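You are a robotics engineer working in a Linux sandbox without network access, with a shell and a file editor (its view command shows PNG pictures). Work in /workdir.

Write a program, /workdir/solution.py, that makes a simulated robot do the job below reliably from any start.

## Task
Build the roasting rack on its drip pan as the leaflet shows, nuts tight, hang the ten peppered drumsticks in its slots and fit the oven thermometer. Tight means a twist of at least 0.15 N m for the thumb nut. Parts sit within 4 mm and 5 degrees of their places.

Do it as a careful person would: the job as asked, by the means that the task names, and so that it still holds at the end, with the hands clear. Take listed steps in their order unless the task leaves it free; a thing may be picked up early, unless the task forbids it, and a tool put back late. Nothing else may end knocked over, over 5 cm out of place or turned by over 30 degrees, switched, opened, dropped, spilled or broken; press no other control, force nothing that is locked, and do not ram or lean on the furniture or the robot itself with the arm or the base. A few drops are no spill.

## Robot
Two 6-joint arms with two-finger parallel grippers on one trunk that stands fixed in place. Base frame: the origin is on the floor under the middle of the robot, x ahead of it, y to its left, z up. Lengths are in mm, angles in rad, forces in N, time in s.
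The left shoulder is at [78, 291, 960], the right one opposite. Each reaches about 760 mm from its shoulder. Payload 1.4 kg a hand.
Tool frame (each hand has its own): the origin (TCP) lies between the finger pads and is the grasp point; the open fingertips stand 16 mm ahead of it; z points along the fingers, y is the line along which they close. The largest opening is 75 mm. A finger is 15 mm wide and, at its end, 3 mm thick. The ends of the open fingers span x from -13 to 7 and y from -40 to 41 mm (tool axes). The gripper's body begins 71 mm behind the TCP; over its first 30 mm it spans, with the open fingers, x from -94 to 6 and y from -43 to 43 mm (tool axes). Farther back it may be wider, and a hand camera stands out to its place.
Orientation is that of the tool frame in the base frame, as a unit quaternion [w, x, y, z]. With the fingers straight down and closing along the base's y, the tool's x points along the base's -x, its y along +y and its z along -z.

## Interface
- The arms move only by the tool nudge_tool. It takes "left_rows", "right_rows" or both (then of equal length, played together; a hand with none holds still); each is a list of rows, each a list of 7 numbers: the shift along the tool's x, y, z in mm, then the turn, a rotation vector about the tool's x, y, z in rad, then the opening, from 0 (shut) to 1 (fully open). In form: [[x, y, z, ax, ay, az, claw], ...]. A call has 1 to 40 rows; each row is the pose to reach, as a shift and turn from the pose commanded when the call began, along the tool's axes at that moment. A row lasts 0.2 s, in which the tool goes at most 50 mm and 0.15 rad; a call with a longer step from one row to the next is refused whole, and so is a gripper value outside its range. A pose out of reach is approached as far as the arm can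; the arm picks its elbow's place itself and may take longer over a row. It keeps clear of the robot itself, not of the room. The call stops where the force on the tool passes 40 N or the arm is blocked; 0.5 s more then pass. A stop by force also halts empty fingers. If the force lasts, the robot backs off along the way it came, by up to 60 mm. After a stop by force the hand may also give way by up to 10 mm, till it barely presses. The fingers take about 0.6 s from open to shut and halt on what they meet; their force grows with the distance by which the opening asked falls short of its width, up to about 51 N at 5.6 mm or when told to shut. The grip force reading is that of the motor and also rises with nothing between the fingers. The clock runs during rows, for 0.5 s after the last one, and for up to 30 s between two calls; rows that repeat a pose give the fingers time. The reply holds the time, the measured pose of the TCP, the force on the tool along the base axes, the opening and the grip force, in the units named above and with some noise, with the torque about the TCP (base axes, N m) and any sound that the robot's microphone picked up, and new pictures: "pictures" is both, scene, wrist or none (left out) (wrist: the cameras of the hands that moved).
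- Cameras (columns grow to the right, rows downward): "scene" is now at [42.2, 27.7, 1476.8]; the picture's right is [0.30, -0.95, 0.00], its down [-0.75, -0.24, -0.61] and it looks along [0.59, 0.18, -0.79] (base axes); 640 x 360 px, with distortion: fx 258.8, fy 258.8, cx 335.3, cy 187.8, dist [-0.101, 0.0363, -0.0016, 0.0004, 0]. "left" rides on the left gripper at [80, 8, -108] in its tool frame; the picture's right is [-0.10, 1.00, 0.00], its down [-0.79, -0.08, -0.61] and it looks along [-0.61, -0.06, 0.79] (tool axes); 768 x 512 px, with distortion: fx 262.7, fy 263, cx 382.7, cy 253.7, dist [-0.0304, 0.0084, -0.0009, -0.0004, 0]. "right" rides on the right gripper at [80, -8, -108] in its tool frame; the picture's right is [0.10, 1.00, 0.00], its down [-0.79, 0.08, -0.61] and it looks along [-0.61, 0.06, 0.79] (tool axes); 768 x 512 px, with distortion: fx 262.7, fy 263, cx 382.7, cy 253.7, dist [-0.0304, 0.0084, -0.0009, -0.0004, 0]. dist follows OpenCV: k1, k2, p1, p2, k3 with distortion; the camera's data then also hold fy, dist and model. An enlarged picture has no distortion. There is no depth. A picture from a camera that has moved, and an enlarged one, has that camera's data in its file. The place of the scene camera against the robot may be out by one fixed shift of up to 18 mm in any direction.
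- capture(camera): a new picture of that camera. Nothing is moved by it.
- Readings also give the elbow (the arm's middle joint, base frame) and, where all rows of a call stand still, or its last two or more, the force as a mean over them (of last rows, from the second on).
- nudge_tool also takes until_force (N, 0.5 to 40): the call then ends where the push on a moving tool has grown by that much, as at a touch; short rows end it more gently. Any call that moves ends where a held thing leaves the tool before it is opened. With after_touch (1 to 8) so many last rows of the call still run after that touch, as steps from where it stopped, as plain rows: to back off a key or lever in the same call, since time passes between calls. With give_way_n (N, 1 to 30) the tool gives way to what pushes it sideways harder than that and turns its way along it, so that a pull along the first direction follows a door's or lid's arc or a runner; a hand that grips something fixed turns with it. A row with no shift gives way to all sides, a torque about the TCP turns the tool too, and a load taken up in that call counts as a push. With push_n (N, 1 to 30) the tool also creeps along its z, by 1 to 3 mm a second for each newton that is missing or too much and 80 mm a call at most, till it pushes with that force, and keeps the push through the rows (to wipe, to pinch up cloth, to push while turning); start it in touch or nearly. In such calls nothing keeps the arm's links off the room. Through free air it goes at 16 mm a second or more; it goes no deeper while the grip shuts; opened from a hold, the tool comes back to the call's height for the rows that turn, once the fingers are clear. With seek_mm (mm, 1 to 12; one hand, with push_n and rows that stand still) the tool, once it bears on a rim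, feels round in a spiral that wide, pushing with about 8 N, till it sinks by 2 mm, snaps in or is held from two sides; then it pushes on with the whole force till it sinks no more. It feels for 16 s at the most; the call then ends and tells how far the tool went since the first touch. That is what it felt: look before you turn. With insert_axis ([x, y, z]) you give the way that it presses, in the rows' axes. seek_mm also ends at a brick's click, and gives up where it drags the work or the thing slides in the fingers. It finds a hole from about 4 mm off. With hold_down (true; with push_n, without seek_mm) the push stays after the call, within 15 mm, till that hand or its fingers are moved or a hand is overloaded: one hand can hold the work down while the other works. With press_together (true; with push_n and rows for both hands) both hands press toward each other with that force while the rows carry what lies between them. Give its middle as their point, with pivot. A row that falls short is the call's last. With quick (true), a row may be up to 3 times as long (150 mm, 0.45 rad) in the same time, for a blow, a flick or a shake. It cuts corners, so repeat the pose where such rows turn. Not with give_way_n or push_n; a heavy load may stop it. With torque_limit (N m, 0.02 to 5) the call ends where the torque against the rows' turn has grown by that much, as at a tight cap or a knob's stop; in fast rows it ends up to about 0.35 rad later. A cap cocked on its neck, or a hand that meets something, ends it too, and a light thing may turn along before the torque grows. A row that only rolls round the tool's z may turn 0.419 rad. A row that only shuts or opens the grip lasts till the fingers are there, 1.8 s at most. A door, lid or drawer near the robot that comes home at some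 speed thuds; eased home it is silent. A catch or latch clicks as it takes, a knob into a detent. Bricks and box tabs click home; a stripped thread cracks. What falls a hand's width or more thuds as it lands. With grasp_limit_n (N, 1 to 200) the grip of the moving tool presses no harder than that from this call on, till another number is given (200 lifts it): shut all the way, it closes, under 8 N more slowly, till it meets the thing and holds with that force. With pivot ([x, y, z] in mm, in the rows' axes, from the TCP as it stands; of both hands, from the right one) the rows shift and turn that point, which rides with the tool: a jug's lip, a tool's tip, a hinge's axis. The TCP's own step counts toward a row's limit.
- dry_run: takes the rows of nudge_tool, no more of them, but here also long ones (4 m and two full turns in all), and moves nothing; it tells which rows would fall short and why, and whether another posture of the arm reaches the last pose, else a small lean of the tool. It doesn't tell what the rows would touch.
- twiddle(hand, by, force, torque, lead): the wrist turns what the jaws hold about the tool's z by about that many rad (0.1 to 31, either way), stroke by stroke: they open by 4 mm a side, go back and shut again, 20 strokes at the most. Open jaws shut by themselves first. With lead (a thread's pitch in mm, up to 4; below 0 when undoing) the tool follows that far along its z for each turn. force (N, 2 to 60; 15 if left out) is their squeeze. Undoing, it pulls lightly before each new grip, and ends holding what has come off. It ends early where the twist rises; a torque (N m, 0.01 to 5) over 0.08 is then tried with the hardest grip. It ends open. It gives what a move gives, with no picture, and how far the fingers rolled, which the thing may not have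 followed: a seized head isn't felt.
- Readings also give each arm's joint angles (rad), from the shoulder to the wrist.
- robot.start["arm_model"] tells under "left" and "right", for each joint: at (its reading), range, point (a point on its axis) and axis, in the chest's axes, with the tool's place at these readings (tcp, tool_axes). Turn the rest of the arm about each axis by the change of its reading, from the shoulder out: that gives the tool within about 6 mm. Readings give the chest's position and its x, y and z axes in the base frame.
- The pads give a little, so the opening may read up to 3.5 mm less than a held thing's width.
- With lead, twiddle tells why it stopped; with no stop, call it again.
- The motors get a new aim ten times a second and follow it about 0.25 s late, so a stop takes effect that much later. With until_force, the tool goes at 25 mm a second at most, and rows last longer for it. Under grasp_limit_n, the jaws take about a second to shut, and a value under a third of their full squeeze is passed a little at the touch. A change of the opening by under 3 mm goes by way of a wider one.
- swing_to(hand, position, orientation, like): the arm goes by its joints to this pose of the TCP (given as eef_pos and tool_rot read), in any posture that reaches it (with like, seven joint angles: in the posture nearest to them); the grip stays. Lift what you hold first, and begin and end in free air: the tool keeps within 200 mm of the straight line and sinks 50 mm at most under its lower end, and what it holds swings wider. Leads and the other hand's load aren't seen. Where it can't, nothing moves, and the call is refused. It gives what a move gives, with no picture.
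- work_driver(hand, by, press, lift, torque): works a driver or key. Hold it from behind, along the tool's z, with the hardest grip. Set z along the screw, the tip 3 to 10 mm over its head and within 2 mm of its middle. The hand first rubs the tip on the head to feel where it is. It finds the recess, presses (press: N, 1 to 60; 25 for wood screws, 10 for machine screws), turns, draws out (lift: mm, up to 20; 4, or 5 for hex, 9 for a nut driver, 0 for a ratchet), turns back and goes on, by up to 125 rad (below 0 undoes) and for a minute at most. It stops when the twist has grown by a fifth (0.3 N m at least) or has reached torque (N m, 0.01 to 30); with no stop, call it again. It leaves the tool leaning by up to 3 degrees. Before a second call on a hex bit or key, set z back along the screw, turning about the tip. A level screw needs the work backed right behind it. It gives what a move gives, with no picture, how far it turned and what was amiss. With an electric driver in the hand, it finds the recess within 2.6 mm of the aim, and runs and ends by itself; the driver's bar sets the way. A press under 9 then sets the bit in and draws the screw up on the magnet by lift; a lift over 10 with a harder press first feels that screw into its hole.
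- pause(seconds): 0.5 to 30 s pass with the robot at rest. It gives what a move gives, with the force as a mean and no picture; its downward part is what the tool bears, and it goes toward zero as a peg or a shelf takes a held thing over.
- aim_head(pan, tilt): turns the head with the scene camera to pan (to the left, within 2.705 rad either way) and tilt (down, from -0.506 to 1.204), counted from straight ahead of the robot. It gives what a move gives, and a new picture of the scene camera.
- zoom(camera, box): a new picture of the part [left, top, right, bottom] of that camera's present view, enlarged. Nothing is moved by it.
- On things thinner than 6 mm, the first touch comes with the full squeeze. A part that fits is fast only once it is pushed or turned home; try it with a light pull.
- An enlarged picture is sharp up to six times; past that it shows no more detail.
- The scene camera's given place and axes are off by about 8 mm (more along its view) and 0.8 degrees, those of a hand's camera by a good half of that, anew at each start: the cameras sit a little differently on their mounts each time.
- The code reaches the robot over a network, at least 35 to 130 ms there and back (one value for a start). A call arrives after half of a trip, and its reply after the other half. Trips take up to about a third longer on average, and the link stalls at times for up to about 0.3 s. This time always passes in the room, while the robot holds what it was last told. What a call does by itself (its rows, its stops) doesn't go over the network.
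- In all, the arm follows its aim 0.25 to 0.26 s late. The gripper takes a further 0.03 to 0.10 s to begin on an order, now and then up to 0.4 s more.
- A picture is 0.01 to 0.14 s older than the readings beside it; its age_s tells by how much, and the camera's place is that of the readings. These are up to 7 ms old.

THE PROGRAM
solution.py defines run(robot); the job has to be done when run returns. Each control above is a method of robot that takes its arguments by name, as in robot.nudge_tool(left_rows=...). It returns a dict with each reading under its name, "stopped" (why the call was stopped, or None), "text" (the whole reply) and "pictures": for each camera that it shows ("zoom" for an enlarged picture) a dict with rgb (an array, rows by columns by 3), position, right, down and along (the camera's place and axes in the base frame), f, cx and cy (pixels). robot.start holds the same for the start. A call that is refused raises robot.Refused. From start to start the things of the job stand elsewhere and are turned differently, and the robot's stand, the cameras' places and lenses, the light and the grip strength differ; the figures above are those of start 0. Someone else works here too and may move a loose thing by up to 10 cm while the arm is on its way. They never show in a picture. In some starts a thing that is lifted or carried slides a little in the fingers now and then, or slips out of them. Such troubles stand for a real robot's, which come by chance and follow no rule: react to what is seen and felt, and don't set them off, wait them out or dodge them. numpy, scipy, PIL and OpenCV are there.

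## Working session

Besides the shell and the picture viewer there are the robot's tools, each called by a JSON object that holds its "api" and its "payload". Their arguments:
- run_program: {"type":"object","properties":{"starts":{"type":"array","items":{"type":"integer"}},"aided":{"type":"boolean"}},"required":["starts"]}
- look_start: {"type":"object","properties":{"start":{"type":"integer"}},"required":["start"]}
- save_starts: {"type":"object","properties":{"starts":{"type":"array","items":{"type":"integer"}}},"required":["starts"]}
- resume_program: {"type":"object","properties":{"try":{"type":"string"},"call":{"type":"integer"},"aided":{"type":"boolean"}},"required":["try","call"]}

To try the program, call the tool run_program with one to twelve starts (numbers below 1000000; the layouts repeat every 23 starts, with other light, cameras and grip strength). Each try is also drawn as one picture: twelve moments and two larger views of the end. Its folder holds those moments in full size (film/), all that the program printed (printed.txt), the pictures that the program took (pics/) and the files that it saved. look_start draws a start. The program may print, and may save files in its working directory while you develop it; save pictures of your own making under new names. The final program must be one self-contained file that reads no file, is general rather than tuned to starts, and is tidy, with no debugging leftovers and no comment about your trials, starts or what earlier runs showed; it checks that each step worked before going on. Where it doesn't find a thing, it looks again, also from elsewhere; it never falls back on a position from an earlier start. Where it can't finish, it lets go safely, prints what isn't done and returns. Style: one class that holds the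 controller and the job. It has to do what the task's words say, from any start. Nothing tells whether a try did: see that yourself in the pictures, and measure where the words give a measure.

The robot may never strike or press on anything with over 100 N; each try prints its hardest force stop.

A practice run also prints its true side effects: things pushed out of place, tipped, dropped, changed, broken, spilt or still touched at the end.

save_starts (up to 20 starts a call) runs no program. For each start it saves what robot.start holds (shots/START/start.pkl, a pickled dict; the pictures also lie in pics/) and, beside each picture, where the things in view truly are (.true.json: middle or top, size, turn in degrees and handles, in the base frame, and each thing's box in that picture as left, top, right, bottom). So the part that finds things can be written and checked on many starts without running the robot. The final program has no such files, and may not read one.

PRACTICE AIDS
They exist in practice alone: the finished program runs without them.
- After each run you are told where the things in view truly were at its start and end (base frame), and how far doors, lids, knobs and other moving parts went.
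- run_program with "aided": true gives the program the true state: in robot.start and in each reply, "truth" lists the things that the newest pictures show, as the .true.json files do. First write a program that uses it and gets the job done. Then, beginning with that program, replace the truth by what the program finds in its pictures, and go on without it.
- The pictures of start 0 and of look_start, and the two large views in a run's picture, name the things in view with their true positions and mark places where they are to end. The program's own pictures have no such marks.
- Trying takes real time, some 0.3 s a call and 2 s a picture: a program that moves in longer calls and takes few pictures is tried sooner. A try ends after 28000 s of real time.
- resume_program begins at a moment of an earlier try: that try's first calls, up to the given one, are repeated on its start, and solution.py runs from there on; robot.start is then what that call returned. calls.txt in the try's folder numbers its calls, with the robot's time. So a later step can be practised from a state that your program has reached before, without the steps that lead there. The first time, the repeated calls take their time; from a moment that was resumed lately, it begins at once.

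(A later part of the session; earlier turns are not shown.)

```bash
cd /workdir/src; cat f_find.py h_job.py z_run.py
```

```text
    # Finding the parts

    def known(self, kind, fitted=False):
        return [part for part in self.parts if part.kind is kind and part.fitted == fitted and part.pose is not None]

    def missing(self, kind):
        return kind.count - sum(part.kind is kind for part in self.parts)

    def occupant(self, kind, goal, fitted=True):
        """The part of this kind that stands at a goal, if any."""
        return next((part for part in self.known(kind, fitted)
                     if part.pose[2, 2] > 0.9 and np.linalg.norm(part.pose[:3, 3] - goal[:3, 3]) < 26), None)

    def forget(self, parts):
        self.parts = [part for part in self.parts if not any(part is other for other in parts)]

    def give_up(self, part):
        """Takes a part off the record, and keeps the head from finding it at that spot again for a while."""
        self.vain_spots.append((part.kind.name, middle_of(part.kind, part.pose)))
        self.forget([part])

    def ground(self, low, high, step=4.0):
        """Spots on whatever a part can lie on, between two corners."""
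        x, y = grid(*(np.arange(low[k], high[k], step) for k in (0, 1)))
        on_pan, on_mat = np.c_[x, y], placed(inverse(self.mat), np.c_[x, y, 0 * x])[:, :2]
        under = [(np.abs(on_pan) < PAN_HALF).all(1), (np.abs(on_mat) < MAT_HALF).all(1), ((on_mat > TABLE[0]) & (on_mat < TABLE[1])).all(1)]
        spots = np.c_[x, y, np.select(under, [PAN_FLOOR, MAT_TOP, TABLE_TOP])]
        on_plate = spots[(np.abs(on_pan) < PLATE_HALF).all(1)] * [1, 1, 0] + PLATE_TOP * UP
        spots = np.vstack([spots[np.any(under, 0)]] + [on_plate for _ in self.known(PLATE, fitted=True)])
        return spots[distances(spots + 20 * UP, self.obstacles["leaflet"]) > 0]

    def unexplained(self, view, but):
        """The view with the edges of the pan and the leaflet, and the parts on record but for these, masked out."""
        walls = np.vstack([rectangle_edges((0, 0, z), np.subtract(PAN_HALF, inward), 4, 10)
                           for z, inward in ((PAN_RIM, 1), (PAN_RIM - 8, 3), (PAN_FLOOR, 7), (MAT_TOP, 2))]
                          + [edges_at(self.mat @ self.leaflet, line_edges((0, -215, 0), (0, 215, 0), 100))])
        balls = np.vstack([np.c_[walls[:, :3], np.full(len(walls), 4.5)], np.c_[CORNERS, np.full((4, 2), (770, 18))]])
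        balls = balls[in_sight(view.pose[:3, 3], balls[:, :3], self.plate_boxes())]
        for part in self.parts:
            if part.pose is not None and not any(part is other for other in but) and not (part.kind is PLATE and part.fitted):
                balls = np.vstack([balls, part_balls(part.kind, part.pose) + [0, 0, 0, 3 + 12 * (part.kind is PLATE)]])
        return Record(**{**vars(view), "mask": cover(view.mask.copy(), view, balls[:, :3], balls[:, 3])})

    def plate_boxes(self):
        return [each for plate in self.known(PLATE, fitted=True) for each in part_boxes(PLATE, plate.pose)]

    def sighted(self, view, kind, spots, rests, most, but=()):
        """Fits of parts in a view that are neither on record, but for these, nor in each other's way."""
        others, found = self.boxes(skip=FIXTURES + tuple(but)), []
        spots = spots[in_sight(view.pose[:3, 3], spots + 12 * UP, self.plate_boxes())]
        view = self.unexplained(view, tuple(but) + (tuple(self.known(POST)) if kind is LEG else ()))
        for fit in search(view, kind, spots, rests, self.random, most):
            balls = part_balls(kind, fit.pose)
            if fit.score > 0.33 and fit.share > 0.55 and (distances(balls[:, :3], others) > 0.4 * balls[:, 3]).all():
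                found.append(fit)
                others = others + part_boxes(kind, fit.pose)
        return found[:most]

    def take_stock(self, view, kind, spots):
        """Puts the missing parts of a kind that a view shows on record."""
        for rests in (kind.rests[:1], kind.rests) if kind is LEG else (kind.rests,):
            for fit in self.sighted(view, kind, spots, rests, self.missing(kind)) if self.missing(kind) else ():
                self.parts.append(part_at(kind, fit.pose))

    def overview(self, kinds):
        """Looks over the table with the head, for the missing parts of these kinds."""
        self.park()
        corners = placed(self.mat, corners_of((*np.subtract(TABLE[0], 25), TABLE_TOP), (*TABLE[1], TABLE_TOP + 40)))
        view = self.panorama(corners)
        for kind in kinds:
            spots = self.ground(corners.min(0), corners.max(0))
            for name, spot in self.vain_spots:
                spots = spots[(np.linalg.norm(spots[:, :2] - spot[:2], axis=1) > 20) | (name != kind.name)]
            self.take_stock(view, kind, spots)

    def aim_hand(self, point, aside=0.0):
        """Brings a hand's camera to where it sees a point from about this far aside; returns that hand, if any."""
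        turned_by, lean, distance = grid(np.arange(-90, 91, 15) * DEG, np.arange(-20, 50, 15) * DEG, (200, 260, 320))
        options = []
        for hand in HANDS:
            way = point - self.shoulder(hand)[:3, 3]
            eyes = self.arms[hand].mount[:3, 3] + distance[:, None] * np.array([-0.35, 0, 0.94])
            tools = frame(point, pointing(np.arctan2(way[1], way[0]) + turned_by, lean)) @ frame(-eyes)
            costs = self.strain(hand, tools[:, None], self.boxes(), FULL_OPENING, least=7.9)
            costs += 2 * np.abs(turned_by - aside) + np.abs(lean) + distance / 200 + np.linalg.norm(way) / 300
            options.append((costs.min(), hand, tools[costs.argmin()]))
        cost, hand, tool = min(options, key=lambda option: option[0])
        if cost == np.inf:
            return None
        self.park(but=hand)
        self.arms[hand].opening = FULL_OPENING
        self.travel(hand, tool)
        return hand

    def find(self, kinds):
        """Looks for the missing parts of these kinds: with the head, then with the hands from all sides, till one of the first is found."""
        if any(self.missing(kind) for kind in kinds):
            self.overview(kinds)
        for y, x, aside in zip(*grid((-430, -200, 0, 200, 430), (150, -90), (-0.8, 0.8))):
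            hand = not self.known(kinds[0]) and self.aim_hand(np.array([x, y, MAT_TOP]), aside)
            if hand:
                view = self.look(hand)
                for kind in kinds:
                    self.take_stock(view, kind, self.ground((x - 170, y - 170), (x + 170, y + 170)))
        if not self.known(kinds[0]):
            self.vain_spots = []

    def close_look(self, hand, part):
        """Finds a part again from the hand above it; False if it is not near its place on record."""
        view = self.look(hand)
        kind, middle, around = part.kind, middle_of(part.kind, part.pose), self.boxes(skip=UNSEEN + (part,))
        if kind is DRUMSTICK and part.pose[2, 2] > 0.7:
            fit = self.sight_fitted(part, hand, view)
            part.pose = fit.pose if fit.score > kind.plain else part.pose
            return True
        near = self.enlarged(hand, view, surroundings(kind, part.pose, 14))
        fits = [refit(near, kind, part.pose, resting_spread(kind), around, self.random)]
        if kind in (NUT, THERMOMETER):
            spots = self.ground(middle - 14, middle + 14, 2)
            fits += search(near, kind, spots[np.abs(spots[:, 2] - middle[2]) < 45], kind.rests, self.random, 1)
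        scores = pose_scores(near, edge_field(near.soft, near.scale), kind, np.array([fit.pose for fit in fits]), 2.5)
        fit = fits[np.argmax(scores + [fit.share for fit in fits])]
        if kind is NUT:
            level = fit_part([near], kind, rested(kind, fit.pose), resting_spread(kind) * np.diag([1, 1, 4, 0.1, 0.1, 1]), around)
            fit = level if level.share > fit.share - 0.1 else fit
        if fit.share > 0.55:
            part.pose = fit.pose
            return True
        for fit in self.sighted(view, kind, self.ground(middle - 130, middle + 130), kind.rests, 1, but=(part,)):
            part.pose = fit.pose
            return False
        self.give_up(part)
        raise Trouble("a %s is no longer where it was" % kind.name)

    def sight_plate(self, hand, view):
        """Measures how the plate lies in a hand, from the head, which has not moved since the view. Gives the places of its holes."""
        self.check_grip(hand)
        pose = self.held(hand)
        near = self.enlarged("scene", view, placed(pose, corners_of((-170, -85, 0), (170, 85, 0))))
        fit = refit(near, PLATE, pose, np.diag([3, 3, 2.5, 0.02, 0.02, 0.03]) ** 2, (), self.random)
        if fit.share > 0.5:
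            self.arms[hand].hold = inverse(self.tool(hand)) @ fit.pose
        return placed(self.held(hand), HOLES * np.sign(pose[0, 0]))

    def sight_mouth(self, hand, view, place):
        """The held part's place, by where the hand's camera, which has not moved since the view, sees what it slips into or over."""
        kind = self.arms[hand].part.kind
        mouth = shifted(place, kind.depth * UP)
        edges = edges_at(mouth, kind.mouth(placed(inverse(mouth), [view.pose[:3, 3]])[0], 1.5))
        near = self.enlarged(hand, view, placed(mouth, corners_of((-22, -22, -22), (22, 22, 10))))
        shifts = np.array(grid(*[np.arange(-6, 6.1, 0.5)] * 2, [0])).T
        scores = edge_scores(near, edge_field(near.soft, near.scale), edges_at(frame(shifts), edges))
        fit = fit_edges([near], lambda shift, _: edges_at(frame(shift), edges), [2, 2, 1], (3, 2, 2),
                        shifts[np.argmax(scores - 0.002 * (shifts ** 2).sum(1))])
        if fit.share > 0.5:
            return shifted(place, fit.values)
        self.survey(RACK)
        return place

    def check_hold(self, hand):
        """Measures how the part lies between the fingers; returns the view."""
        self.check_grip(hand)
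        arm = self.arms[hand]
        kind, view = arm.part.kind, self.look(hand)
        tool, fingers = self.tool(hand), finger_boxes(arm.width)
        hold = inverse(tool) @ self.held(hand)
        near = self.enlarged(hand, view, surroundings(kind, tool @ hold, 22 if kind is LEG else 10))
        near = Record(**{**vars(near), "pose": inverse(tool) @ view.pose, "mask": None})
        # The part can slide along the pads, most of all downward, and turn about the point where they meet it.
        lever = middle_of(kind, hold) - [0, 0, 8]
        slopes = np.block([[np.eye(3), np.cross(np.eye(3), lever).T], [np.zeros((3, 3)), np.eye(3)]])
        spread = slopes @ np.diag([1.5, 0.7, 1.5, 0.012, kind.play, 0.02]) ** 2 @ slopes.T
        fit = refit(near, kind, hold, spread, fingers, self.random)
        for slip in range(-6, 40 if kind is LEG else 10, 3) if fit.share < 0.85 else ():
            slipped = fit_part([near], kind, shifted(hold, -slip * tool[2, :3] * [1, 0, 1]), spread, fingers)
            fit = slipped if slipped.share > fit.share + 0.06 else fit
        if fit.share > 0.45:
            arm.hold = fit.pose
        if kind is LEG:
            arm.hold = fit_part([near], kind, traced_to_foot(near, arm.hold), spread / 9, fingers, (2, 2)).pose
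        return view

    def sight_fitted(self, part, camera, view):
        """Fits a part that should be in its place, from a camera that has not moved since the view."""
        kind = part.kind
        near = self.enlarged(camera, view, surroundings(kind, part.pose, 12))
        return fit_in_place(near, kind, part.pose, self.boxes(skip=UNSEEN + (part,)), self.random)

    def rack_view(self):
        self.park()
        return self.survey(RACK)

    def confirm(self, part, goal):
        """Makes sure that a part is in its place; what the head's camera doubts, a hand's camera settles."""
        kind, tolerance = part.kind, part.kind.tolerance + part.allowance

        def miss(fit):
            offset = (fit.pose[:3, 3] - goal[:3, 3]) * [1, 1, kind is not NUT]
            return np.linalg.norm(offset) if fit.score > kind.plain else np.inf

        fit = self.sight_fitted(part, "scene", self.rack_view())
        hand = miss(fit) > tolerance and self.aim_hand(placed(part.pose, [kind.holds.heights[0] * UP])[0])
        if hand:
            fit = min(fit, self.sight_fitted(part, hand, self.look(hand)), key=miss)
        if miss(fit) == np.inf:
            self.forget([part])
            raise Trouble("a %s is not in its place" % kind.name)
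        if miss(fit) > tolerance:
            part.pose, part.fitted, part.allowance = fit.pose, False, part.allowance + 0.4
            raise Trouble("a %s sits %.1f mm off its place" % (kind.name, miss(fit)))
        return fit

    def reclaim(self, kind, goal):
        """Takes a missing part on record again if the head sees it in its place after all."""
        part = part_at(kind, goal, fitted=True)
        if self.sight_fitted(part, "scene", self.rack_view()).score > kind.plain:
            self.parts.append(part)
            self.confirm(part, goal)

    # The job

    def get_ready(self):
        """Finds the kit and measures the errors of both arms."""
        self.parts, self.holders, self.obstacles = [], [], {}
        for hand in HANDS:
            pose = self.tool(hand)
            pose[2, 3] = max(pose[2, 3], 1005)
            self.slide(hand, pose, step=30)
        self.park()
        self.find_site()
        self.place_room()
        self.overview((PLATE, DRUMSTICK, LEG, POST, THERMOMETER))
        self.holders = [inverse(self.mat) @ leg.pose for leg in self.known(LEG) if leg.pose[2, 2] > 0.9]
        self.obstacles["unexplored"] = [block((-210, -600, 700), (600, 600, 920))]
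        for hand in HANDS:
            self.calibrate(hand)
            self.park()
        del self.obstacles["unexplored"]
        self.place_room()

    def push_in(self, kind, goal):
        """Fits a leg, a nut or the thermometer, which go into their places from above."""
        hand, tool = self.bring(kind, goal)
        self.mate(hand, goal, tool)
        self.confirm(self.let_go(hand, goal, fitted=True), goal)

    def fit_plate(self, goal):
        """Puts the plate over the four studs, with the head's camera watching it; where a stud stops it, it is tried elsewhere."""
        on_studs, misses = shifted(goal, STUD_LENGTH * UP), []
        hand, tool = self.bring(PLATE, goal)
        self.travel(hand, shifted(self.carrying(hand, on_studs, tool), 24 * UP))
        view = self.face(RACK)
        self.sight_plate(hand, view)
        for _ in range(25):
            aim = nudged(on_studs, best_guess(self.random, goal[:3, 3] - view.pose[:3, 3], HOLES, misses))
            for _ in range(4):
                tool = self.carrying(hand, aim, tool)
                self.settle(hand, shifted(tool, 5 * UP), 0, tries=1)
                holes = self.sight_plate(hand, view)
                if np.linalg.norm((holes - placed(aim, HOLES) - 5 * UP) * [1, 1, 0.2], axis=1).max() < 0.75:
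                    break
            misses.append((holes - placed(on_studs, HOLES))[:, :2])
            self.plumb(hand, tool, 5, -10)
            if self.sight_plate(hand, view)[:, 2].max() < on_studs[2, 3] - 5:
                self.plumb(hand, tool, -10, -STUD_LENGTH - 6, step=4)
                self.confirm(self.let_go(hand, goal, fitted=True), goal)
                self.forget(self.known(THERMOMETER))
                return
            self.plumb(hand, tool, -10, 14, step=5)
        raise Trouble("the plate does not go over the studs")

    def hang_drumstick(self, goal):
        """Slides a drumstick's shank into its slot from the side, lets it swing straight, and sets its knuckle down on the plate."""
        hand, tool = self.bring(DRUMSTICK, goal)
        arm, outward = self.arms[hand], np.array([0, np.sign(goal[1, 3]), 0])
        if np.linalg.norm(self.held(hand)[:3, 3] - goal[:3, 3]) < 35:
            tool = self.carrying(hand, goal, self.tool(hand))
        else:
            self.glide(hand, shifted(self.carrying(hand, goal, tool), 62 * outward + 10 * UP))
            self.check_hold(hand)
            tool = self.carrying(hand, goal, tool)
            self.slide(hand, shifted(tool, 36 * outward + 10 * UP), step=8)
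        self.slide(hand, shifted(tool, 8 * UP), step=6)
        for squeeze in (LOOSE_SQUEEZE, LOOSE_SQUEEZE, DRUMSTICK.squeeze):
            self.set_jaws(hand, 0, squeeze)
        self.check_hold(hand)
        # A drumstick that still hangs askew comes to rest over its shank.
        tool = shifted(self.carrying(hand, goal, tool), 12 * (tool @ arm.hold)[:3, 2] * [1, 1, 0])
        self.settle(hand, shifted(tool, 1.5 * UP), 1.0, [knuckle_of(arm.hold)], height=0.5)
        self.check_grip(hand)
        self.confirm(self.let_go(hand, frame(goal[:3, 3], spin(2, heading_of(tool))), fitted=True), goal)

    def done(self, kind, goal):
        part = self.occupant(kind, goal)
        return part is not None and (kind is not NUT or part.tight)

    def fit(self, kind, goal):
        """Does one step of the leaflet."""
        if kind in (PLATE, DRUMSTICK, THERMOMETER) and self.missing(kind):
            self.reclaim(kind, goal)
        if not self.occupant(kind, goal):
            self.find((NUT, THERMOMETER) if kind is NUT else (kind,))
            if kind is PLATE:
                self.fit_plate(goal)
            elif kind is DRUMSTICK:
                self.hang_drumstick(goal)
            else:
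                self.push_in(kind, shifted(goal, THREAD_LENGTH * UP) if kind is NUT else goal)
        if kind is NUT:
            self.tighten(self.occupant(NUT, goal), goal)

    def inspect(self):
        """Looks over the finished rack; a part that is not in its place goes off the record of what is done."""
        for kind, goal in STEPS[len(CORNERS):]:
            self.confirm(self.occupant(kind, goal), goal)
        self.park()

    def insist(self, step, *arguments):
        """Does a step, and after a trouble clears the hands and does it again."""
        for arm in self.arms.values():
            arm.spurned = []
        for attempts_left in reversed(range(ATTEMPTS)):
            try:
                return step(*arguments)
            except self.troubles:
                self.recover()
                if not attempts_left:
                    raise

    def complete(self):
        for kind, goal in STEPS:
            if not self.done(kind, goal):
                self.insist(self.fit, kind, goal)

    def work(self):
        try:
            self.insist(self.get_ready)
            self.complete()
            for _ in range(ATTEMPTS):
                with suppress(*self.troubles):
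                    self.inspect()
                    print("The rack is built, with its nuts tight, the drumsticks hung and the thermometer fitted.")
                    return
                self.complete()
            raise Trouble("the rack does not pass its last inspection")
        except self.troubles as trouble:
            left = [kind.name for kind, goal in STEPS if not self.done(kind, goal)]
            print("Stopped, since %s. Not done: %s." % (trouble, ", ".join("%d %s" % (left.count(name), name) for name in dict.fromkeys(left))))


def run(robot):
    RackBuilder(robot).work()
```

```bash
cd /workdir/src; cat g_handle.py
```

```text
    # Handling

    def backed_off(self, tools, distance):
        """Tool poses drawn back, half along the fingers and half upward."""
        return shifted(tools, distance * unit(UP - tools[..., :3, 2]))

    def standing_off(self, hand, tool):
        """The tool pose drawn back so far that the hand is well clear of everything, if it can be."""
        tools = self.backed_off(tool, np.array([[50], [65], [80], [95]]))
        joints, gaps = self.solve(hand, tools), np.full(len(tools), -np.inf)
        reached = self.margin(hand, joints) > 0.04
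        if reached.any():
            gaps[reached] = self.clearance(hand, joints[reached], self.boxes(), self.arms[hand].opening)
        return tools[np.argmax(np.minimum(gaps, 14))]

    def awkwardness(self, tools):
        """The camera has to look down on the work, and level jaws are best."""
        return 30 * np.maximum(tools[..., 2, :3] @ CAMERA_AXIS + 0.4, 0) ** 2 + 2 * np.abs(tools[..., 2, 1])

    def hold_costs(self, kind, poses, skip=(), rise=32):
        """For each pose of a part, and each hold of either hand: the cost of that hold, and the tool's pose."""
        holds = kind.holds
        alike = poses[:, None] @ frame(axes=spin(2, np.arange(kind.alike) * 2 * np.pi / kind.alike))
        tools = alike[:, None] @ holds.tools[:, None]
        widths = np.broadcast_to(holds.widths[:, None], tools.shape[:3])
        likely = (tools[..., 2, 2] < -0.1) & (np.abs(tools[..., 2, 1]) < 0.72) & np.isfinite(holds.costs)[:, None]
        boxes, results = self.boxes(skip=skip), []
        for hand in HANDS:
            costs = np.full(tools.shape[:3], np.inf)
            for k, width in zip(*grid(np.arange(len(poses)), np.unique(holds.widths))):
                chosen = likely[k] & (widths[k] == width)
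                if chosen.any():
                    some = tools[k, chosen]
                    ways = np.stack([some, shifted(some, rise * UP), self.backed_off(some, 50)], 1)
                    costs[k, chosen] = self.strain(hand, ways, boxes, width + JAW_ROOM) + self.awkwardness(some)
            best = costs.argmin(2)
            results.append((costs.min(2) + holds.costs / 2, np.take_along_axis(tools, best[..., None, None, None], 2)[:, :, 0]))
        return [np.concatenate(each, 1) for each in zip(*results)]

    def slot_costs(self, goal, skip):
        """The same for a drumstick in its slot. It swings in the fingers, so every hold leads to the hand's best pose."""
        heading, lean = grid(np.arange(0, 360, 7.5) * DEG, np.arange(0, 80, 10) * DEG)
        tools = knuckle_holds(knuckle_of(goal), heading, lean)
        outside = shifted(tools, (0, 60 * np.sign(goal[1, 3]), 9))
        ways = np.stack([shifted(tools, 7 * UP), outside, self.backed_off(tools, 50)], 1)
        costs = np.array([self.strain(hand, ways, self.boxes(skip=skip), 28 + JAW_ROOM) for hand in HANDS])
        costs += self.awkwardness(tools) + 3 * np.abs(np.cos(heading))
        count = len(DRUMSTICK.holds.costs)
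        return np.repeat(costs.min(1), count)[None], np.repeat(tools[costs.argmin(1)], count, 0)[None]

    def stops(self, kind, goal):
        """Poses in which a part can be set down, away from a goal."""
        if kind is LEG:
            sockets = frame(np.c_[CORNERS, np.full(4, PAN_FLOOR)])
            return np.array([socket for socket in sockets if np.linalg.norm(socket - goal) > 10
                             and not self.occupant(LEG, socket) and not self.occupant(LEG, socket, fitted=False)])
        if kind not in (NUT, THERMOMETER):
            return ()
        spots = np.vstack([self.ground((-120, -520), (121, -519), 30), self.ground((-120, -390), (121, 391), 30)])
        spots = spots[spots[:, 2] < PAN_FLOOR]
        spots = spots[distances(spots + 12 * UP, self.boxes(skip=("ground", "robot"))) > (40 if kind is NUT else 70)]
        spots = spots[np.linalg.norm(spots - goal[:3, 3], axis=1) > 170]
        chosen = []
        for hand, out in zip(*grid(HANDS, (260, 360, 460))) if len(spots) else ():
            reach = np.linalg.norm(spots[:, :2] - self.shoulder(hand)[:2, 3], axis=1)
            chosen.append(np.argmin(np.abs(reach - out) + 0.15 * np.abs(spots[:, 1]) + 500 * (spots[:, 1] * MIRROR[hand] > 0)))
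        poses = [posed(kind, spot + height * UP, spin(2, heading * DEG) @ spin(1, tilt * DEG))
                 for spot in spots[sorted(set(chosen))] for tilt, height, headings in kind.rests[:3]
                 for heading in range(0, 360, 30 if tilt % 180 else 360)]
        return np.array(poses + [frame((x, 0, PLATE_TOP)) for x in (-100, -55, 55) if kind is NUT])

    def next_move(self, kind, goal):
        """The first move that takes a part to a goal.

        Where no one hold serves well all the way, the part is set down at stops and taken anew."""
        astray = self.occupant(kind, goal, fitted=False)
        parts, skip = ([astray], (astray,)) if astray else (self.known(kind), ())
        if not parts:
            raise Trouble("no %s is in sight" % kind.name)
        taking, tools = map(np.concatenate, zip(*(self.hold_costs(kind, part.pose[None], (part,)) for part in parts)))
        if kind is DRUMSTICK:
            (onward,), (ends,) = self.slot_costs(goal, skip)
            taking += [[5.0 * (part.pose[1, 3] * goal[1, 3] < 0)] for part in parts]
            if astray:
                taking, tools = self.slot_costs(shifted(astray.pose, 3 * UP), skip)
        else:
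            (onward,), (ends,) = self.hold_costs(kind, goal[None], skip, kind.depth + 14)
        places, final = np.repeat(goal[None], len(onward), 0), np.ones(len(onward), bool)
        stops = self.stops(kind, goal)
        if len(stops) and taking.min() + onward.min() + 2 * REGRASP_COST < (taking + onward).min():
            costs, halts = self.hold_costs(kind, stops, rise=45 if kind is LEG else 32)
            # A part that is set down a step or two off its resting tilt settles by itself.
            runs, offsets = np.arange(len(onward)).reshape(-1, 36), np.array([0] if kind is LEG else [0, 1, -1, 2, -2])
            steps, askew = np.array([np.roll(runs, offset, 1).ravel() for offset in offsets]), 3 * offsets[:, None] ** 2
            for _ in range(3):
                setting = costs[:, steps] + askew + (costs + onward).min(1)[:, None, None] + REGRASP_COST
                stop, step = np.divmod(setting.reshape(-1, len(onward)).argmin(0), len(offsets))
                better = np.flatnonzero(setting.min((0, 1)) < onward)
                onward[better], places[better], final[better] = setting.min((0, 1))[better], stops[stop[better]], False
                ends[better] = halts[stop[better], steps[step[better], better]]
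        which, best = divmod(np.argmin(taking + onward), len(onward))
        if taking[which, best] + onward[best] == np.inf:
            return self.clearing_move(parts)
        return planned(parts[which], best, tools[which, best], ends[best], places[best], final[best])

    def clearing_move(self, blocked):
        """A move that takes a small loose part out of the way of one of these parts."""
        for part in blocked:
            for other in self.known(THERMOMETER) + self.known(NUT):
                stops = self.stops(other.kind, part.pose)
                if other is not part and len(stops) and np.linalg.norm(middle_of(other.kind, other.pose) - part.pose[:3, 3]) < 140:
                    (taking,), (tools,) = self.hold_costs(other.kind, other.pose[None], (other,))
                    costs, halts = self.hold_costs(other.kind, stops)
                    stop, best = divmod(np.argmin(costs + taking), len(taking))
                    if costs[stop, best] + taking[best] < np.inf:
                        return planned(other, best, tools[best], halts[stop, best], stops[stop], False)
        for part in blocked:
            self.give_up(part)
        raise Trouble("no %s is within reach" % blocked[0].kind.name)

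    def lift_way(self, hand, kind, pose):
        """Tool poses that lift a part off its pose. A drumstick is drawn up over its thick end till it hangs."""
        tool = self.tool(hand)
        if kind is not DRUMSTICK or pose[2, 2] > 0.7:
            return self.reachable(hand, shifted(tool, np.linspace(0, kind.lift, kind.lift // 8 + 2)[:, None] * UP))
        knuckle = knuckle_of(pose)
        inward, outward = unit((self.shoulder(hand)[:3, 3] - knuckle) * [1, 1, 0]), unit(pose[:3, 2] * [-1, -1, 0])
        pull, aside, lean = grid((0, 30, 60, 90), np.arange(-30, 31, 15) * DEG, np.arange(-10, 50, 10) * DEG)
        ends = knuckle_holds(knuckle + 75 * outward + 162 * UP + pull[:, None] * inward, heading_of(tool) + aside, lean)
        changes = np.array([difference(end, tool) for end in ends])
        ways = np.array([[nudged(tool, change * share ** np.array([1.6, 1.6, 1, 1, 1, 1])) for share in np.linspace(0, 1, 17)]
                         for change in changes])
        costs = self.strain(hand, ways[:, 2::2], self.boxes(), 28, least=0.5)
        costs += pull / 40 + 2 * np.abs(aside) + np.linalg.norm(changes[:, 3:], axis=1)
        if costs.min() == np.inf:
            raise Trouble("there is no room to lift a drumstick")
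        return ways[costs.argmin()]

    def pick_up(self, move):
        """Takes a part as planned; False if it turns out to lie elsewhere."""
        hand, part, kind = move.hand, move.part, move.part.kind
        arm, before = self.arms[hand], part.pose
        self.park(but=hand)
        arm.opening = move.width + JAW_ROOM
        self.travel(hand, self.standing_off(hand, move.tool))
        if not self.close_look(hand, part):
            return False
        grip = frame(move.height * UP)
        shift, (old, new) = (part.pose @ grip - before @ grip)[:3, 3], (before[:3, 2], part.pose[:3, 2])
        if np.linalg.norm(shift) > 10 or old @ new < np.cos(9 * DEG):
            return False
        yaw = np.cross(old, new)[2] if abs(old[2]) < 0.9 else difference(part.pose, before)[5] * (kind.alike < 8)
        tool = nudged(move.tool, np.r_[shift * [1, 1, 0.5], 0, 0, yaw])
        self.slide(hand, self.backed_off(tool, 8), step=12)
        self.settle(hand, tool, 1.5)
        width = self.set_jaws(hand, 0, kind.squeeze)
        if not -4.5 < width - move.width < 3 or width < 0.4:
            self.forget([part] if width < 0.3 * move.width else [])
            raise Trouble("the fingers shut to %.1f mm on a %s" % (width, kind.name))
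        # The pads centre the part and square it up.
        hold = inverse(self.tool(hand)) @ part.pose @ grip
        hold[1, 3] = 0
        squared = hold[1, :3] * (np.abs(hold[1, :3]) > 0.7 if kind is LEG or abs(hold[1, 2]) > 0.7 else [1, 1, 0])
        arm.hold = nudged(hold, np.r_[0, 0, 0, np.cross(hold[:3, :3] @ squared, [0, 1, 0])]) @ inverse(grip)
        arm.source, part.pose = part.pose, None
        try:
            arm.lifted = self.lift_way(hand, kind, arm.source)
        except Trouble:
            part.pose = arm.source
            raise
        arm.part, arm.grip_width = part, width
        self.follow(hand, self.solve(hand, arm.lifted))
        self.check_grip(hand)
        return True

    def check_grip(self, hand):
        arm = self.arms[hand]
        if arm.width < 0.6 * arm.grip_width:
            name = arm.part.kind.name
            self.forget([arm.part])
            arm.part = None
            raise Trouble("a %s slipped out of the fingers" % name)

    def carrying(self, hand, place, tool):
        """The tool pose, near this one, that puts the held part at a place."""
        arm = self.arms[hand]
        if arm.part.kind is DRUMSTICK:
            return shifted(tool, knuckle_of(place) - knuckle_of(tool @ arm.hold))
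        sector = 2 * np.pi / arm.part.kind.alike
        about = (inverse(place) @ tool @ arm.hold)[:2, :2]
        about = np.arctan2(about[1, 0] - about[0, 1], about[0, 0] + about[1, 1])
        about = about if sector < 0.5 else np.round(about / sector) * sector
        return place @ frame(axes=spin(2, about)) @ inverse(arm.hold)

    def let_go(self, hand, pose, fitted=False):
        """Opens the fingers, with the arm's push taken off first, and draws the hand back. Returns the part."""
        arm = self.arms[hand]
        self.slide(hand, self.tool(hand), learn=0)
        part, arm.part = arm.part, None
        part.pose, part.fitted = pose, fitted
        self.draw_back(hand)
        return part

    def draw_back(self, hand):
        arm = self.arms[hand]
        if arm.opening == 0:
            self.set_jaws(hand, arm.width + JAW_ROOM, 200)
        tool = self.tool(hand)
        length = np.linalg.norm(self.standing_off(hand, tool) - tool)
        way = self.backed_off(tool, np.r_[0, 4, np.arange(14, length, 14), length][:, None])
        self.follow(hand, self.solve(hand, self.reachable(hand, way)))

    def set_down(self, hand, tool, place):
        self.travel(hand, shifted(tool, 25 * UP))
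        self.check_grip(hand)
        self.look(hand)
        self.slide(hand, shifted(tool, -3 * UP), step=4, learn=0)
        self.let_go(hand, place)

    def hovering(self, hand, place, tool, variety):
        """A tool pose from which the held part and its place show side by side."""
        kind, tool = self.arms[hand].part.kind, self.carrying(hand, place, tool)
        inward, across = -unit(place[:3, 3] * [1, 1, 0]), unit(tool[:3, 1] * [1, 1, 0])
        aside = np.copysign(26, across @ inward) * across + 20 * (inward - across * (across @ inward))
        share, gap = grid((0, 0.5, 1) if kind is LEG else (0,), np.linspace(8, kind.hover, 6))
        tools = shifted(tool, share[:, None] * aside + (kind.depth + gap[:, None]) * UP)
        joints = self.solve(hand, tools)
        free = self.margin(hand, joints) > 0.03
        free[free] = self.clearance(hand, joints[free], self.boxes(), self.arms[hand].width) > 3
        return tools[np.argmax(free * (gap + 30 * share + variety * self.random.random(len(gap))))]

    def sink(self, hand, tool, depth):
        """From just over the mouth, lowers the held part as long as it gives way. If it is stopped early, it is lifted out again."""
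        arm = self.arms[hand]
        place = tool @ arm.hold
        levels = [depth + 4, *np.linspace(depth - 7, -6, int(depth / 22) + 2)]
        for start, end, step, lag in zip(levels, levels[1:], (2.5, 5, 5, 5, 5), (3.6, 9, 9, 9, 9)):
            self.plumb(hand, tool, start, end, step)
            self.check_grip(hand)
            height = (self.held(hand) - place)[2, 3]
            if height > end + lag:
                break
        sunk = height < depth / 2
        if sunk and arm.part.kind is NUT:
            self.check_hold(hand)
            *aside, height = (self.held(hand) - place)[:3, 3]
            sunk = height < 0.6 * depth and np.hypot(*aside) < 3.2
        if not sunk:
            self.plumb(hand, tool, end, depth + 7, 7)
        return sunk

    def mate(self, hand, place, tool):
        """Lowers the held part into or over its place; where it is stopped at the mouth, it is lifted and tried elsewhere."""
        arm, depth, misses = self.arms[hand], self.arms[hand].part.kind.depth, []
        for attempt in range(7):
            self.travel(hand, self.hovering(hand, place, tool, 20 * attempt))
            tip = arm.hold[:3, 3]
            view = self.check_hold(hand)
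            misses = misses if np.linalg.norm(arm.hold[:3, 3] - tip) < 2 else []
            seat = self.sight_mouth(hand, view, place)
            self.glide(hand, shifted(self.carrying(hand, seat, tool), (depth + 9) * UP))
            for _ in range(4):
                guess = best_guess(self.random, seat[:3, 3] - view.pose[:3, 3], np.zeros((1, 3)), misses)
                tool = self.carrying(hand, nudged(seat, guess), tool)
                self.settle(hand, shifted(tool, (depth + 4) * UP), 0.6, [arm.hold[:3, 3]], height=0.25)
                misses.append([(self.held(hand) - seat)[:2, 3]])
                if self.sink(hand, tool, depth):
                    return
        raise Trouble("a %s does not go into its place" % arm.part.kind.name)

    def bring(self, kind, goal):
        """Picks up a part with a hold that serves at the goal; returns the hand and the tool's pose there."""
        for _ in range(10):
            move = self.next_move(kind, goal)
            if not self.pick_up(move):
                continue
            if move.final:
                return move.hand, move.end
            if move.part.kind is LEG:
                self.mate(move.hand, move.place, move.end)
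                self.let_go(move.hand, move.place)
            else:
                self.set_down(move.hand, move.end, move.place)
        raise Trouble("a %s cannot be got into a hold that serves" % kind.name)

    def put_back(self, hand):
        """Returns the held part to where it was taken from."""
        arm = self.arms[hand]
        self.check_grip(hand)
        if arm.part.kind is LEG and arm.source[2, 2] > 0.9:
            self.mate(hand, arm.source, arm.lifted[0])
        else:
            self.glide(hand, arm.lifted[-1])
            self.follow(hand, self.solve(hand, arm.lifted[::-1]), learn=0)
        self.let_go(hand, arm.source)

    def recover(self):
        """Gets both hands empty and clear of the work."""
        for hand, arm in self.arms.items():
            arm.spurned.append(arm.aim)
            for _ in range(2):
                with suppress(*self.troubles):
                    if arm.part is not None:
                        self.put_back(hand)
            if arm.part is not None:
                self.forget([arm.part])
                arm.part = None
            with suppress(*self.troubles):
                if arm.opening == 0 or self.clearance(hand, self.joints(hand), self.boxes(), arm.width) < 10:
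                    self.draw_back(hand)
        with suppress(*self.troubles):
            self.park()
            if "pan" in self.obstacles and "unexplored" not in self.obstacles:
                self.survey(RACK)

    # Screwing

    def stroke_plan(self, nut, seat):
        """The hand, its lean and the two headings of the longest clockwise stroke round a nut on its stud."""
        plans = []
        for hand, lean in zip(*grid(HANDS, np.arange(0, 70, 10) * DEG)):
            way = seat[:3, 3] - self.shoulder(hand)[:3, 3]
            headings = np.arctan2(way[1], way[0]) + np.arange(93, -94, -3) * DEG
            ways = shifted(nut_holds(seat, headings, lean)[:, None], np.array([[4], [12]]) * UP)
            free = np.isfinite(self.strain(hand, ways, self.boxes(skip=(nut,)), NUT_OPENING, least=3))
            free &= self.margin(hand, self.solve(hand, ways)).min(1) > 0.12
            plans += [Record(hand=str(hand), seat=seat, lean=lean, first=headings[start], last=headings[end - 1])
                      for start, end in np.flatnonzero(np.diff(np.r_[0, free, 0])).reshape(-1, 2) if end > start + 5]
        if not plans:
            raise Trouble("no hand can turn a nut")
        return max(plans, key=lambda plan: plan.first - plan.last - 0.8 * plan.lean)

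    def go_round(self, plan, start, end, step, **options):
        """Swings the tool round a nut from one heading to another."""
        headings = start + (end - start) * eased(int(abs(end - start) / step) + 1)
        self.follow(plan.hand, self.solve(plan.hand, nut_holds(plan.seat, headings, plan.lean)), **options)

    def check_nut_grip(self, hand):
        if not 18 < self.arms[hand].width < 28:
            raise Trouble("the fingers miss a nut")

    def run_down(self, plan, angle):
        """Turns a nut on by about this angle, in quick strokes with a grip that slips once the nut is seated."""
        step = 0.24 if plan.lean else 0.4
        for _ in range(int(angle / (plan.first - plan.last - 0.08)) + 1):
            self.go_round(plan, plan.first, plan.last, step, learn=0, quick=True, opening=0, grasp_limit_n=RUNNING_SQUEEZE)
            self.check_nut_grip(plan.hand)
            self.go_round(plan, plan.last, plan.first, step, quick=True, opening=NUT_OPENING, grasp_limit_n=200)

    def test_stroke(self, plan, idle=None):
        """A slow stroke, which gives the twist read at each of its steps.

        Without the twists of an idle stroke it is idle itself; with them it grips, and ends once the nut resists."""
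        hand, twists = plan.hand, []
        headings = np.linspace(plan.first, max(plan.last, plan.first - 1.2), 4)
        self.settle(hand, nut_holds(plan.seat, plan.first, plan.lean), 1.5, tries=2)
        if idle is not None:
            self.set_jaws(hand, 0, TESTING_SQUEEZE)
            self.check_nut_grip(hand)
        for k, (start, end) in enumerate(zip(headings, headings[1:])):
            self.go_round(plan, start, end, 0.13, learn=0)
            twists.append(self.arms[hand].torque[2])
            if idle is not None and twists[k] > idle[k] + TIGHT_TWIST:
                break
        self.go_round(plan, end, plan.first, 0.24, quick=True, opening=NUT_OPENING, grasp_limit_n=200)
        return np.array(twists)

    def tighten(self, nut, seat):
        """Runs a nut down its stud, and turns it on until it resists a twist well over the one asked for."""
        plan = self.stroke_plan(nut, seat)
        hand, start = plan.hand, nut_holds(seat, plan.first, plan.lean)
        self.park(but=hand)
        self.arms[hand].opening = NUT_OPENING
        self.travel(hand, self.backed_off(start, 32))
        self.look(hand)
        self.slide(hand, shifted(start, 6 * UP), step=8)
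        idle = self.test_stroke(plan)
        for turns in (max(0, nut.pose[2, 3] - PLATE_TOP) / THREAD_PITCH + 0.3, 1, 1, 1, 1):
            self.run_down(plan, 2 * np.pi * turns)
            twists = self.test_stroke(plan, idle)
            nut.pose, nut.tight = seat, twists[-1] > idle[len(twists) - 1] + TIGHT_TWIST
            if nut.tight:
                break
        self.draw_back(hand)
        height = self.confirm(nut, seat).pose[2, 3] - PLATE_TOP
        if height > 3 or not nut.tight:
            # A nut that is still high and turns freely has not caught the thread, and is put on anew.
            nut.pose, nut.fitted, nut.tight = shifted(seat, height * UP), nut.tight or height < 4.5, False
            raise Trouble("a nut does not come tight")
```

```bash
cd /workdir/dev; cat dbg.py x10.py ed.py mk.py; cat t67.py
```

```text
import pickle, base64, zlib, time, traceback, os
np.set_printoptions(precision=1,suppress=True,linewidth=170)
LAY={0: [440, 495, 635, -286], 1: [440, 395, 609, -346], 2: [440, 495, 635, -196], 3: [440, 395, 619, -311], 4: [440, 445, 530, -255], 5: [490, 495, 289, -444], 6: [390, 395, 541, -346], 7: [390, 495, 269, -222], 8: [490, 395, 669, -457], 9: [490, 395, 657, -372], 10: [490, 345, 781, -470], 11: [490, 345, 324, -424], 12: [490, 295, 326, -383], 13: [490, 395, 496, -505], 14: [440, 345, 269, -382], 15: [490, 295, 571, -380], 16: [490, 345, 766, -437], 17: [490, 395, 683, -329], 18: [390, 445, 606, -130], 19: [490, 345, 670, -356]}
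LAST=['']
def _logged(f):
    def g(*a,**k):
        r=f(*a,**k); LAST[0]='%d %.2f'%(r.hits,r.share); return r
    return g
fit_edges=_logged(fit_edges); refit=_logged(refit)
class TimeUp(BaseException): pass
class Debug(RackBuilder):
    cap=1e9; keeping=True
    def layout(s):
        k=np.array([v for nm in('plate','therm') for v in ([t['centre'] for t in s.truth if nm in t['name']]+[[np.nan]*3])[0][:2]])
        n=min(LAY,key=lambda n:np.nansum(np.abs(k-LAY[n]))); return n if np.nansum(np.abs(k-LAY[n]))<6 else -1
    def __init__(s,robot):
        s.n=0; s.t=0; s.tag=''; s.pending=[]; s.logf=open('log.txt','w'); os.makedirs('v',exist_ok=True); s.truth={}; s.true_pan=None
        if robot.start['t']<1:
            RackBuilder.__init__(s,robot)
            for t in s.truth:
                if 'plate' in t['name']: s.true_pan=np.array([t['centre'][0],t['centre'][1]-365,0])
        s.robot=robot; s.troubles=(Trouble,robot.Refused)
        for st in RESUME:
            st=pickle.loads(zlib.decompress(base64.b64decode(st)))
            if all(np.linalg.norm(st['arms'][h].read[:3,3]-robot.start[h+'_eef_pos'])<1.5 for h in HANDS) and abs(st['t']-robot.start['t'])<60:
                s.__dict__.update(st); s.note(robot.start); s.say('resumed at',s.n)
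                for p in s.parts: p.kind=globals()[p.kind.upper()]
                break
        else:
            assert not RESUME or robot.start['t']<1,'no state'
    def say(s,*a):
        print('[%d %.0fs]'%(s.n,s.t),*a,file=s.logf,flush=True)
    def note(s,r):
        s.t=r.get('t',s.t)
        if r.get('truth'): s.truth=r['truth']
        return RackBuilder.note(s,r)
    def call(s,control,**k):
        s.flush()
        if s.t>s.cap: raise TimeUp
        try: r=RackBuilder.call(s,control,**k)
        except s.robot.Refused as e: s.say('  REFUSED',control,str(e)[:200]); raise
        s.n+=1
        extra=[l[:230] for l in r['text'].split('\n') if l and not l.startswith(('t:','left_','right_','chest','head','left joints allow','right joints allow','picture','Picture'))]
        if control not in('capture','zoom','aim_head') and (r.get('stopped') or extra): s.say('  !',control,extra or r.get('stopped'))
        return r
    def keep(s,v,cam):
        if s.keeping: s.pending.append((v,cam,s.n,s.tag))
        return v
    def flush(s):
        for v,cam,n,tag in s.pending:
            d=dict(png=cv2.imencode('.jpg',v.image[...,::-1],[1,95])[1],focal=v.focal,centre=v.centre,pose=v.pose,cam=cam,tag=tag,t=s.t,gains=s.gains[cam],mask=None if v.mask is None else cv2.imencode('.png',v.mask)[1])
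            if cam in HANDS: a=s.arms[cam]; d.update(tool=s.tool(cam),width=a.width,hold=None if a.part is None else (a.part.kind.name,inverse(s.tool(cam))@s.held(cam)))
            d['parts']=[(p.kind.name,p.pose) for p in s.parts if p.pose is not None]; d['extra']=getattr(v,'extra',[])
            pickle.dump(d,open('v/%04d.pkl'%n,'wb'))
        s.pending=[]
    def mark(s,kind,pose):
        if s.pending: s.pending[-1][0].extra=getattr(s.pending[-1][0],'extra',[])+[(kind.name,pose)]
    def picture(s,c): return s.keep(RackBuilder.picture(s,c),c)
    def enlarged(s,c,*a,**k): return s.keep(RackBuilder.enlarged(s,c,*a,**k),c)
    def panorama(s,*a,**k): return s.keep(RackBuilder.panorama(s,*a,**k),'scene')
    def desc(s,k,p): return '%s t%.0f y%.0f'%(middle_of(k,p).round(1),np.arccos(np.clip(p[2,2],-1,1))/DEG,np.arctan2(p[1,2],p[0,2])/DEG)
    def hl(s,T): return 'h%d l%d r%d'%(heading_of(T)/DEG,np.arctan2(-T[2,0],-T[2,2])/DEG,np.arcsin(T[2,1])/DEG)
    def overview(s,kinds):
        RackBuilder.overview(s,kinds)
        for k in kinds: s.say('stock',k.name,' '.join(s.desc(k,p.pose) for p in s.known(k)))
    def take_stock(s,view,kind,spots):
        m=s.missing(kind); RackBuilder.take_stock(s,view,kind,spots)
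        if m!=s.missing(kind) and view.image.shape[1]==768: s.say('  hand found',kind.name,s.desc(kind,s.parts[-1].pose))
    def balance(s,c,v): RackBuilder.balance(s,c,v); s.say('gains',c,(s.gains[c]*100).round())
    def follow_pan(s,m): RackBuilder.follow_pan(s,m); p=inverse(s.mat); s.say('PAN',m[:2,3],'%.2f'%(turn_of(m[:3,:3])[2]/DEG),'total',p[:2,3],'%.2f'%(turn_of(p[:3,:3])[2]/DEG))
    def face(s,p): return s.keep(RackBuilder.face(s,p),'scene')
    def reclaim(s,k,g): s.say('  reclaim?'); RackBuilder.reclaim(s,k,g)
    def aim_hand(s,p,*a):
        h=RackBuilder.aim_hand(s,p,*a); s.say('  aim_hand',np.round(p),h); return h
    def fit(s,kind,place):
        s.tag=kind.name; s.say('STEP',kind.name,place[:3,3]); RackBuilder.fit(s,kind,place)
    def pick_up(s,move):
        part=move.part
        s.say('PICK',move.hand,part.kind.name,s.desc(part.kind,part.pose),'at',move.height,'d%.0f'%np.linalg.norm(placed(part.pose,[move.height*UP])[0]-move.tool[:3,3]),s.hl(move.tool),'->',move.place[:3,3].round(),'t%d'%(np.arccos(np.clip(move.place[2,2],-1,1))/DEG),s.hl(move.end))
        r=RackBuilder.pick_up(s,move); s.rep(move.hand,'  picked %s'%r); return r
    def close_look(s,hand,part):
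        r=RackBuilder.close_look(s,hand,part); s.say('  close',r,s.desc(part.kind,part.pose)); return r
    def check_hold(s,hand,*a,**k):
        h=inverse(s.tool(hand))@s.held(hand); v=RackBuilder.check_hold(s,hand,*a,**k); p=s.arms[hand].hold; d=difference(p,h); kind=s.arms[hand].part.kind
        s.mark(kind,s.tool(hand)@p); s.say('  hold',LAST[0],d[:3],d[3:]/DEG,'w',s.arms[hand].width,'tilt %.1f'%(np.arccos(np.clip((s.tool(hand)@p)[2,2],-1,1))/DEG)); return v
    def plumb(s,hand,tool,a,b,*r,**k):
        A=s.arms[hand]; pt=A.hold[:,3]; p0=((s.tool(hand)-tool)@pt)[:3]
        RackBuilder.plumb(s,hand,tool,a,b,*r,**k)
        if b<a: s.say('  plumb %.0f>%.0f'%(a,b),'aim',(tool@pt)[:2],'from',p0,'to',((s.tool(hand)-tool)@pt)[:3],'F',A.force.round())
    def sight_mouth(s,hand,view,place):
        p=RackBuilder.sight_mouth(s,hand,view,place); s.say('  mouth',LAST[0],(p-place)[:3,3])
        if s.pending: s.pending[-1][0].extra=[('mouth '+s.arms[hand].part.kind.name,p)]
        return p
    def true(s,name,near=None):
        out=[(placed(s.mat,[np.array(t['centre'])-s.true_pan])[0].round(1).tolist(),t['yaw'],t['tilt']) for t in s.truth if name in t['name']] if s.true_pan is not None else []
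        return out if near is None else sorted(out,key=lambda o:np.linalg.norm(o[0]-near))[:1]
    def sight_plate(s,hand,view):
        pose=s.held(hand); r=RackBuilder.sight_plate(s,hand,view); p=s.held(hand); d=difference(p,pose); s.mark(PLATE,p)
        s.say('  plate',LAST[0],p[:3,3],(turn_of(p[:3,:3])/DEG*100).round()/100,'moved',d[:3],d[3:]/DEG,'top %.1f'%(r[:,2].max()-923)); return r
    def sight_fitted(s,part,camera,view):
        f=RackBuilder.sight_fitted(s,part,camera,view); s.mark(part.kind,f.pose); d=difference(f.pose,part.pose)
        s.say('  fitted',part.kind.name,camera,'%.2f'%f.score,f.pose[:3,3],'off',d[:3],d[3:]/DEG,'TRUE',s.true(part.kind.name,part.pose[:3,3])); return f
    def learn_errors(s,hand,slopes,fit):
        T=s.tool(hand); RackBuilder.learn_errors(s,hand,slopes,fit); d=difference(s.tool(hand),T)
        s.say('  look',hand,fit.hits,'%.2f'%fit.share,d[:3],d[3:]/DEG)
    def look(s,hand,*a,**k):
        v=RackBuilder.look(s,hand,*a,**k)
        if not v.matched: s.say('  look',hand,'UNMATCHED')
        return v
    def settle(s,hand,goal,tol,tips=((0,0,10),),**k):
        n=s.n; RackBuilder.settle(s,hand,goal,tol,tips,**k)
        if tol and s.n-n>1: s.say('  settle',s.n-n,(placed(s.tool(hand),tips)-placed(goal,tips))[0])
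    def recover(s):
        tb=traceback.format_exc().split('\n'); s.say('RECOVER',tb[-2],[l.split(', in ')[-1] for l in tb if ', in ' in l]); RackBuilder.recover(s)
    def stroke_plan(s,nut,seat):
        p=RackBuilder.stroke_plan(s,nut,seat); s.say('  strokes',p.hand,'lean %d from %d span %d'%(p.lean/DEG,p.first/DEG,(p.first-p.last)/DEG)); return p
    def run_down(s,plan,angle):
        s.rounds=[]
        try: RackBuilder.run_down(s,plan,angle)
        finally: s.say('  run %.0f'%angle,' | '.join(s.rounds[::2]),'BACK',' | '.join(s.rounds[1::2][-2:]))
    def test_stroke(s,plan,idle=None):
        s.rounds=[]; r=RackBuilder.test_stroke(s,plan,idle); s.say('  test','idle' if idle is None else (r[-1]-idle[len(r)-1]).round(2),' | '.join(s.rounds[:-1])); return r
    def go_round(s,plan,start,end,step,**k):
        RackBuilder.go_round(s,plan,start,end,step,**k); a=s.arms[plan.hand]; tool=s.tool(plan.hand)
        aside=np.linalg.norm((tool - nut_holds(plan.seat, heading_of(tool), plan.lean))[:2] @ [-2, 0, 9, 1])
        s.rounds.append('T%d l%.0f a%.0f w%.0f'%(a.torque[2]*100,(heading_of(tool)-end+np.pi)%(2*np.pi)/DEG-180,aside,a.width))
    def rep(s,hand,tag,goal=None):
        a=s.arms[hand]; T=s.tool(hand); d=None if goal is None else difference(T,goal)
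        s.say(tag,hand,T[:3,3],*(() if goal is None else ('off',d[:3],d[3:]/DEG)),'F',a.force,'w',a.width)
    def checkpoint(s,name):
        s.call('pause',seconds=0.5)
        st={k:v for k,v in s.__dict__.items() if k not in('robot','logf','pending','truth','troubles','cap')}
        for p in s.parts: p.kind=p.kind.name
        blob=pickle.dumps(st)
        for p in s.parts: p.kind=globals()[p.kind.upper()]
        open('cp_%s.txt'%name,'w').write(base64.b64encode(zlib.compress(blob)).decode()); s.say('CHECKPOINT',name,s.n)
    def steps(s,steps):
        for kind,place in steps:
            if not s.done(kind,place): s.insist(s.fit,kind,place)
def run(robot):
    t0=time.time(); s=Debug(robot)
    try: experiment(s)
    except TimeUp: s.say('TIME UP')
    except Exception:
        s.say(traceback.format_exc()); print(traceback.format_exc()[-300:])
    s.flush(); s.say('END real %.0f cpu %.0f'%(time.time()-t0,time.process_time()))
def phase(s,steps,cap,name):
    s.cap=cap
    try: s.steps(steps); s.checkpoint(name); return True
    except TimeUp: s.say('PHASE TIME UP',name)
    except s.troubles as e: s.say('PHASE FAILED',name,e)
    except Exception: s.say('PHASE BUG',traceback.format_exc())
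    s.cap=s.t+100; RackBuilder.recover(s)
def experiment(s):
    global LOOSE_SQUEEZE
    n=s.layout(); s.say('layout',n); s.cap=750
    LOOSE_SQUEEZE={2:1.0,6:1.0,11:2.2,13:2.2}.get(n,1.5); s.say('loose',LOOSE_SQUEEZE)
    s.insist(s.get_ready); s.say('leaflet',s.leaflet[:2,3]); s.steps(STEPS[:5]); s.checkpoint('plate')
    phase(s,STEPS[5:9],min(s.t+1050,1500),'nuts')
    phase(s,STEPS[9:19],min(s.t+560,2000),'hung'); s.say(s.true('drum'))
    phase(s,STEPS[19:],s.t+180,'all'); s.cap=s.t+60
    for kind,goal in STEPS[4:]:
        if s.occupant(kind,goal): s.sight_fitted(s.occupant(kind,goal),'scene',s.rack_view() if kind is PLATE else s.face(RACK))
    s.say(s.true('drum'),s.true('therm')); print([k.name for k,g in STEPS if not s.done(k,g)])
def sub(f,a,b,cnt=1):
    f='/workdir/src/'+f if '/' not in f else f
    s=open(f).read(); assert a in s,(f,a); open(f,'w').write(s.replace(a,b) if cnt==0 else s.replace(a,b,cnt))
def swap(f,start,end,new):
    f='/workdir/src/'+f if '/' not in f else f
    s=open(f).read(); i=s.index(start); j=s.index(end,i+1) if end else len(s); open(f,'w').write(s[:i]+new+s[j:])
import sys,glob
src=''.join(open(f).read() for f in sorted(glob.glob('/workdir/src/[a-y]_*.py')))
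if len(sys.argv)==1: out=src+open('/workdir/src/z_run.py').read()
else:
    st=[open(f).read() for p in sys.argv[2:] for f in glob.glob('/workdir/runs/'+p)]
    out=src+'RESUME=%r\n'%st+open('/workdir/dev/dbg.py').read()+open('/workdir/dev/'+sys.argv[1]).read()
compile(out,'solution.py','exec'); open('/workdir/solution.py','w').write(out)
import time; print(time.strftime('%H:%M'),len(out.split('\n')),'lines')
from t65 import *
import os
runs=sorted(r.split('/')[-1] for r in glob.glob('/workdir/runs/01[78]_start*') if os.path.exists(r+'/cp_plate.txt'))
def pano(run):
    L=open(f'/workdir/runs/{run}/log.txt').read(); lay=re.search(r'layout (\S+)',L)
    m=re.search(r'\[(\d+) \d+s\] stock nut(.*)',L)
    if not m: return None
    b=CP(run,'plate'); v=V(run,int(m[1])); b.random=np.random.default_rng(0)
    b.__dict__.setdefault('mat',np.eye(4))
    return b,v
if __name__=='__main__':
  rows=[]
  for run in runs[int(sys.argv[1])::int(sys.argv[2])]:
    r=pano(run)
    if not r: continue
    b,v=r; b.forget(b.known(NUT)+b.known(THERMOMETER))
    corners = placed(b.mat, corners_of((*np.subtract(TABLE[0], 25), TABLE_TOP), (*TABLE[1], TABLE_TOP + 40)))
    spots=b.ground(corners.min(0), corners.max(0)); spots = spots[in_sight(v.pose[:3, 3], spots + 12 * UP, b.plate_boxes())]
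    t0=time.time(); fits=search_nuts(b.unexplained(v,()),spots,b.random,6); out=[]
    for f in fits:
        if all(np.linalg.norm(middle_of(NUT,f.pose)-middle_of(NUT,g.pose))>18 for g in out): out.append(f)
    print(run[9:],int(run[9:])%23,"%.0fs"%(time.time()-t0),' | '.join('%s %.2f %.2f p%.2f'%(desc(f.pose).replace("  "," "),f.score,f.share,f.patch) for f in out[:5]))
    row=[]
    for f in (out[:5]+out[-1:]*5)[:5]:
        u=project(v,middle_of(NUT,f.pose)[None])[0]; row.append(cv2.resize(cv2.getRectSubPix(v.image,(50,50),tuple(map(float,u))),(100,100),interpolation=cv2.INTER_CUBIC))
    rows.append(np.hstack(row))
  cv2.imwrite('/tmp/a%s.png'%sys.argv[1],np.vstack(rows)[...,::-1])
```

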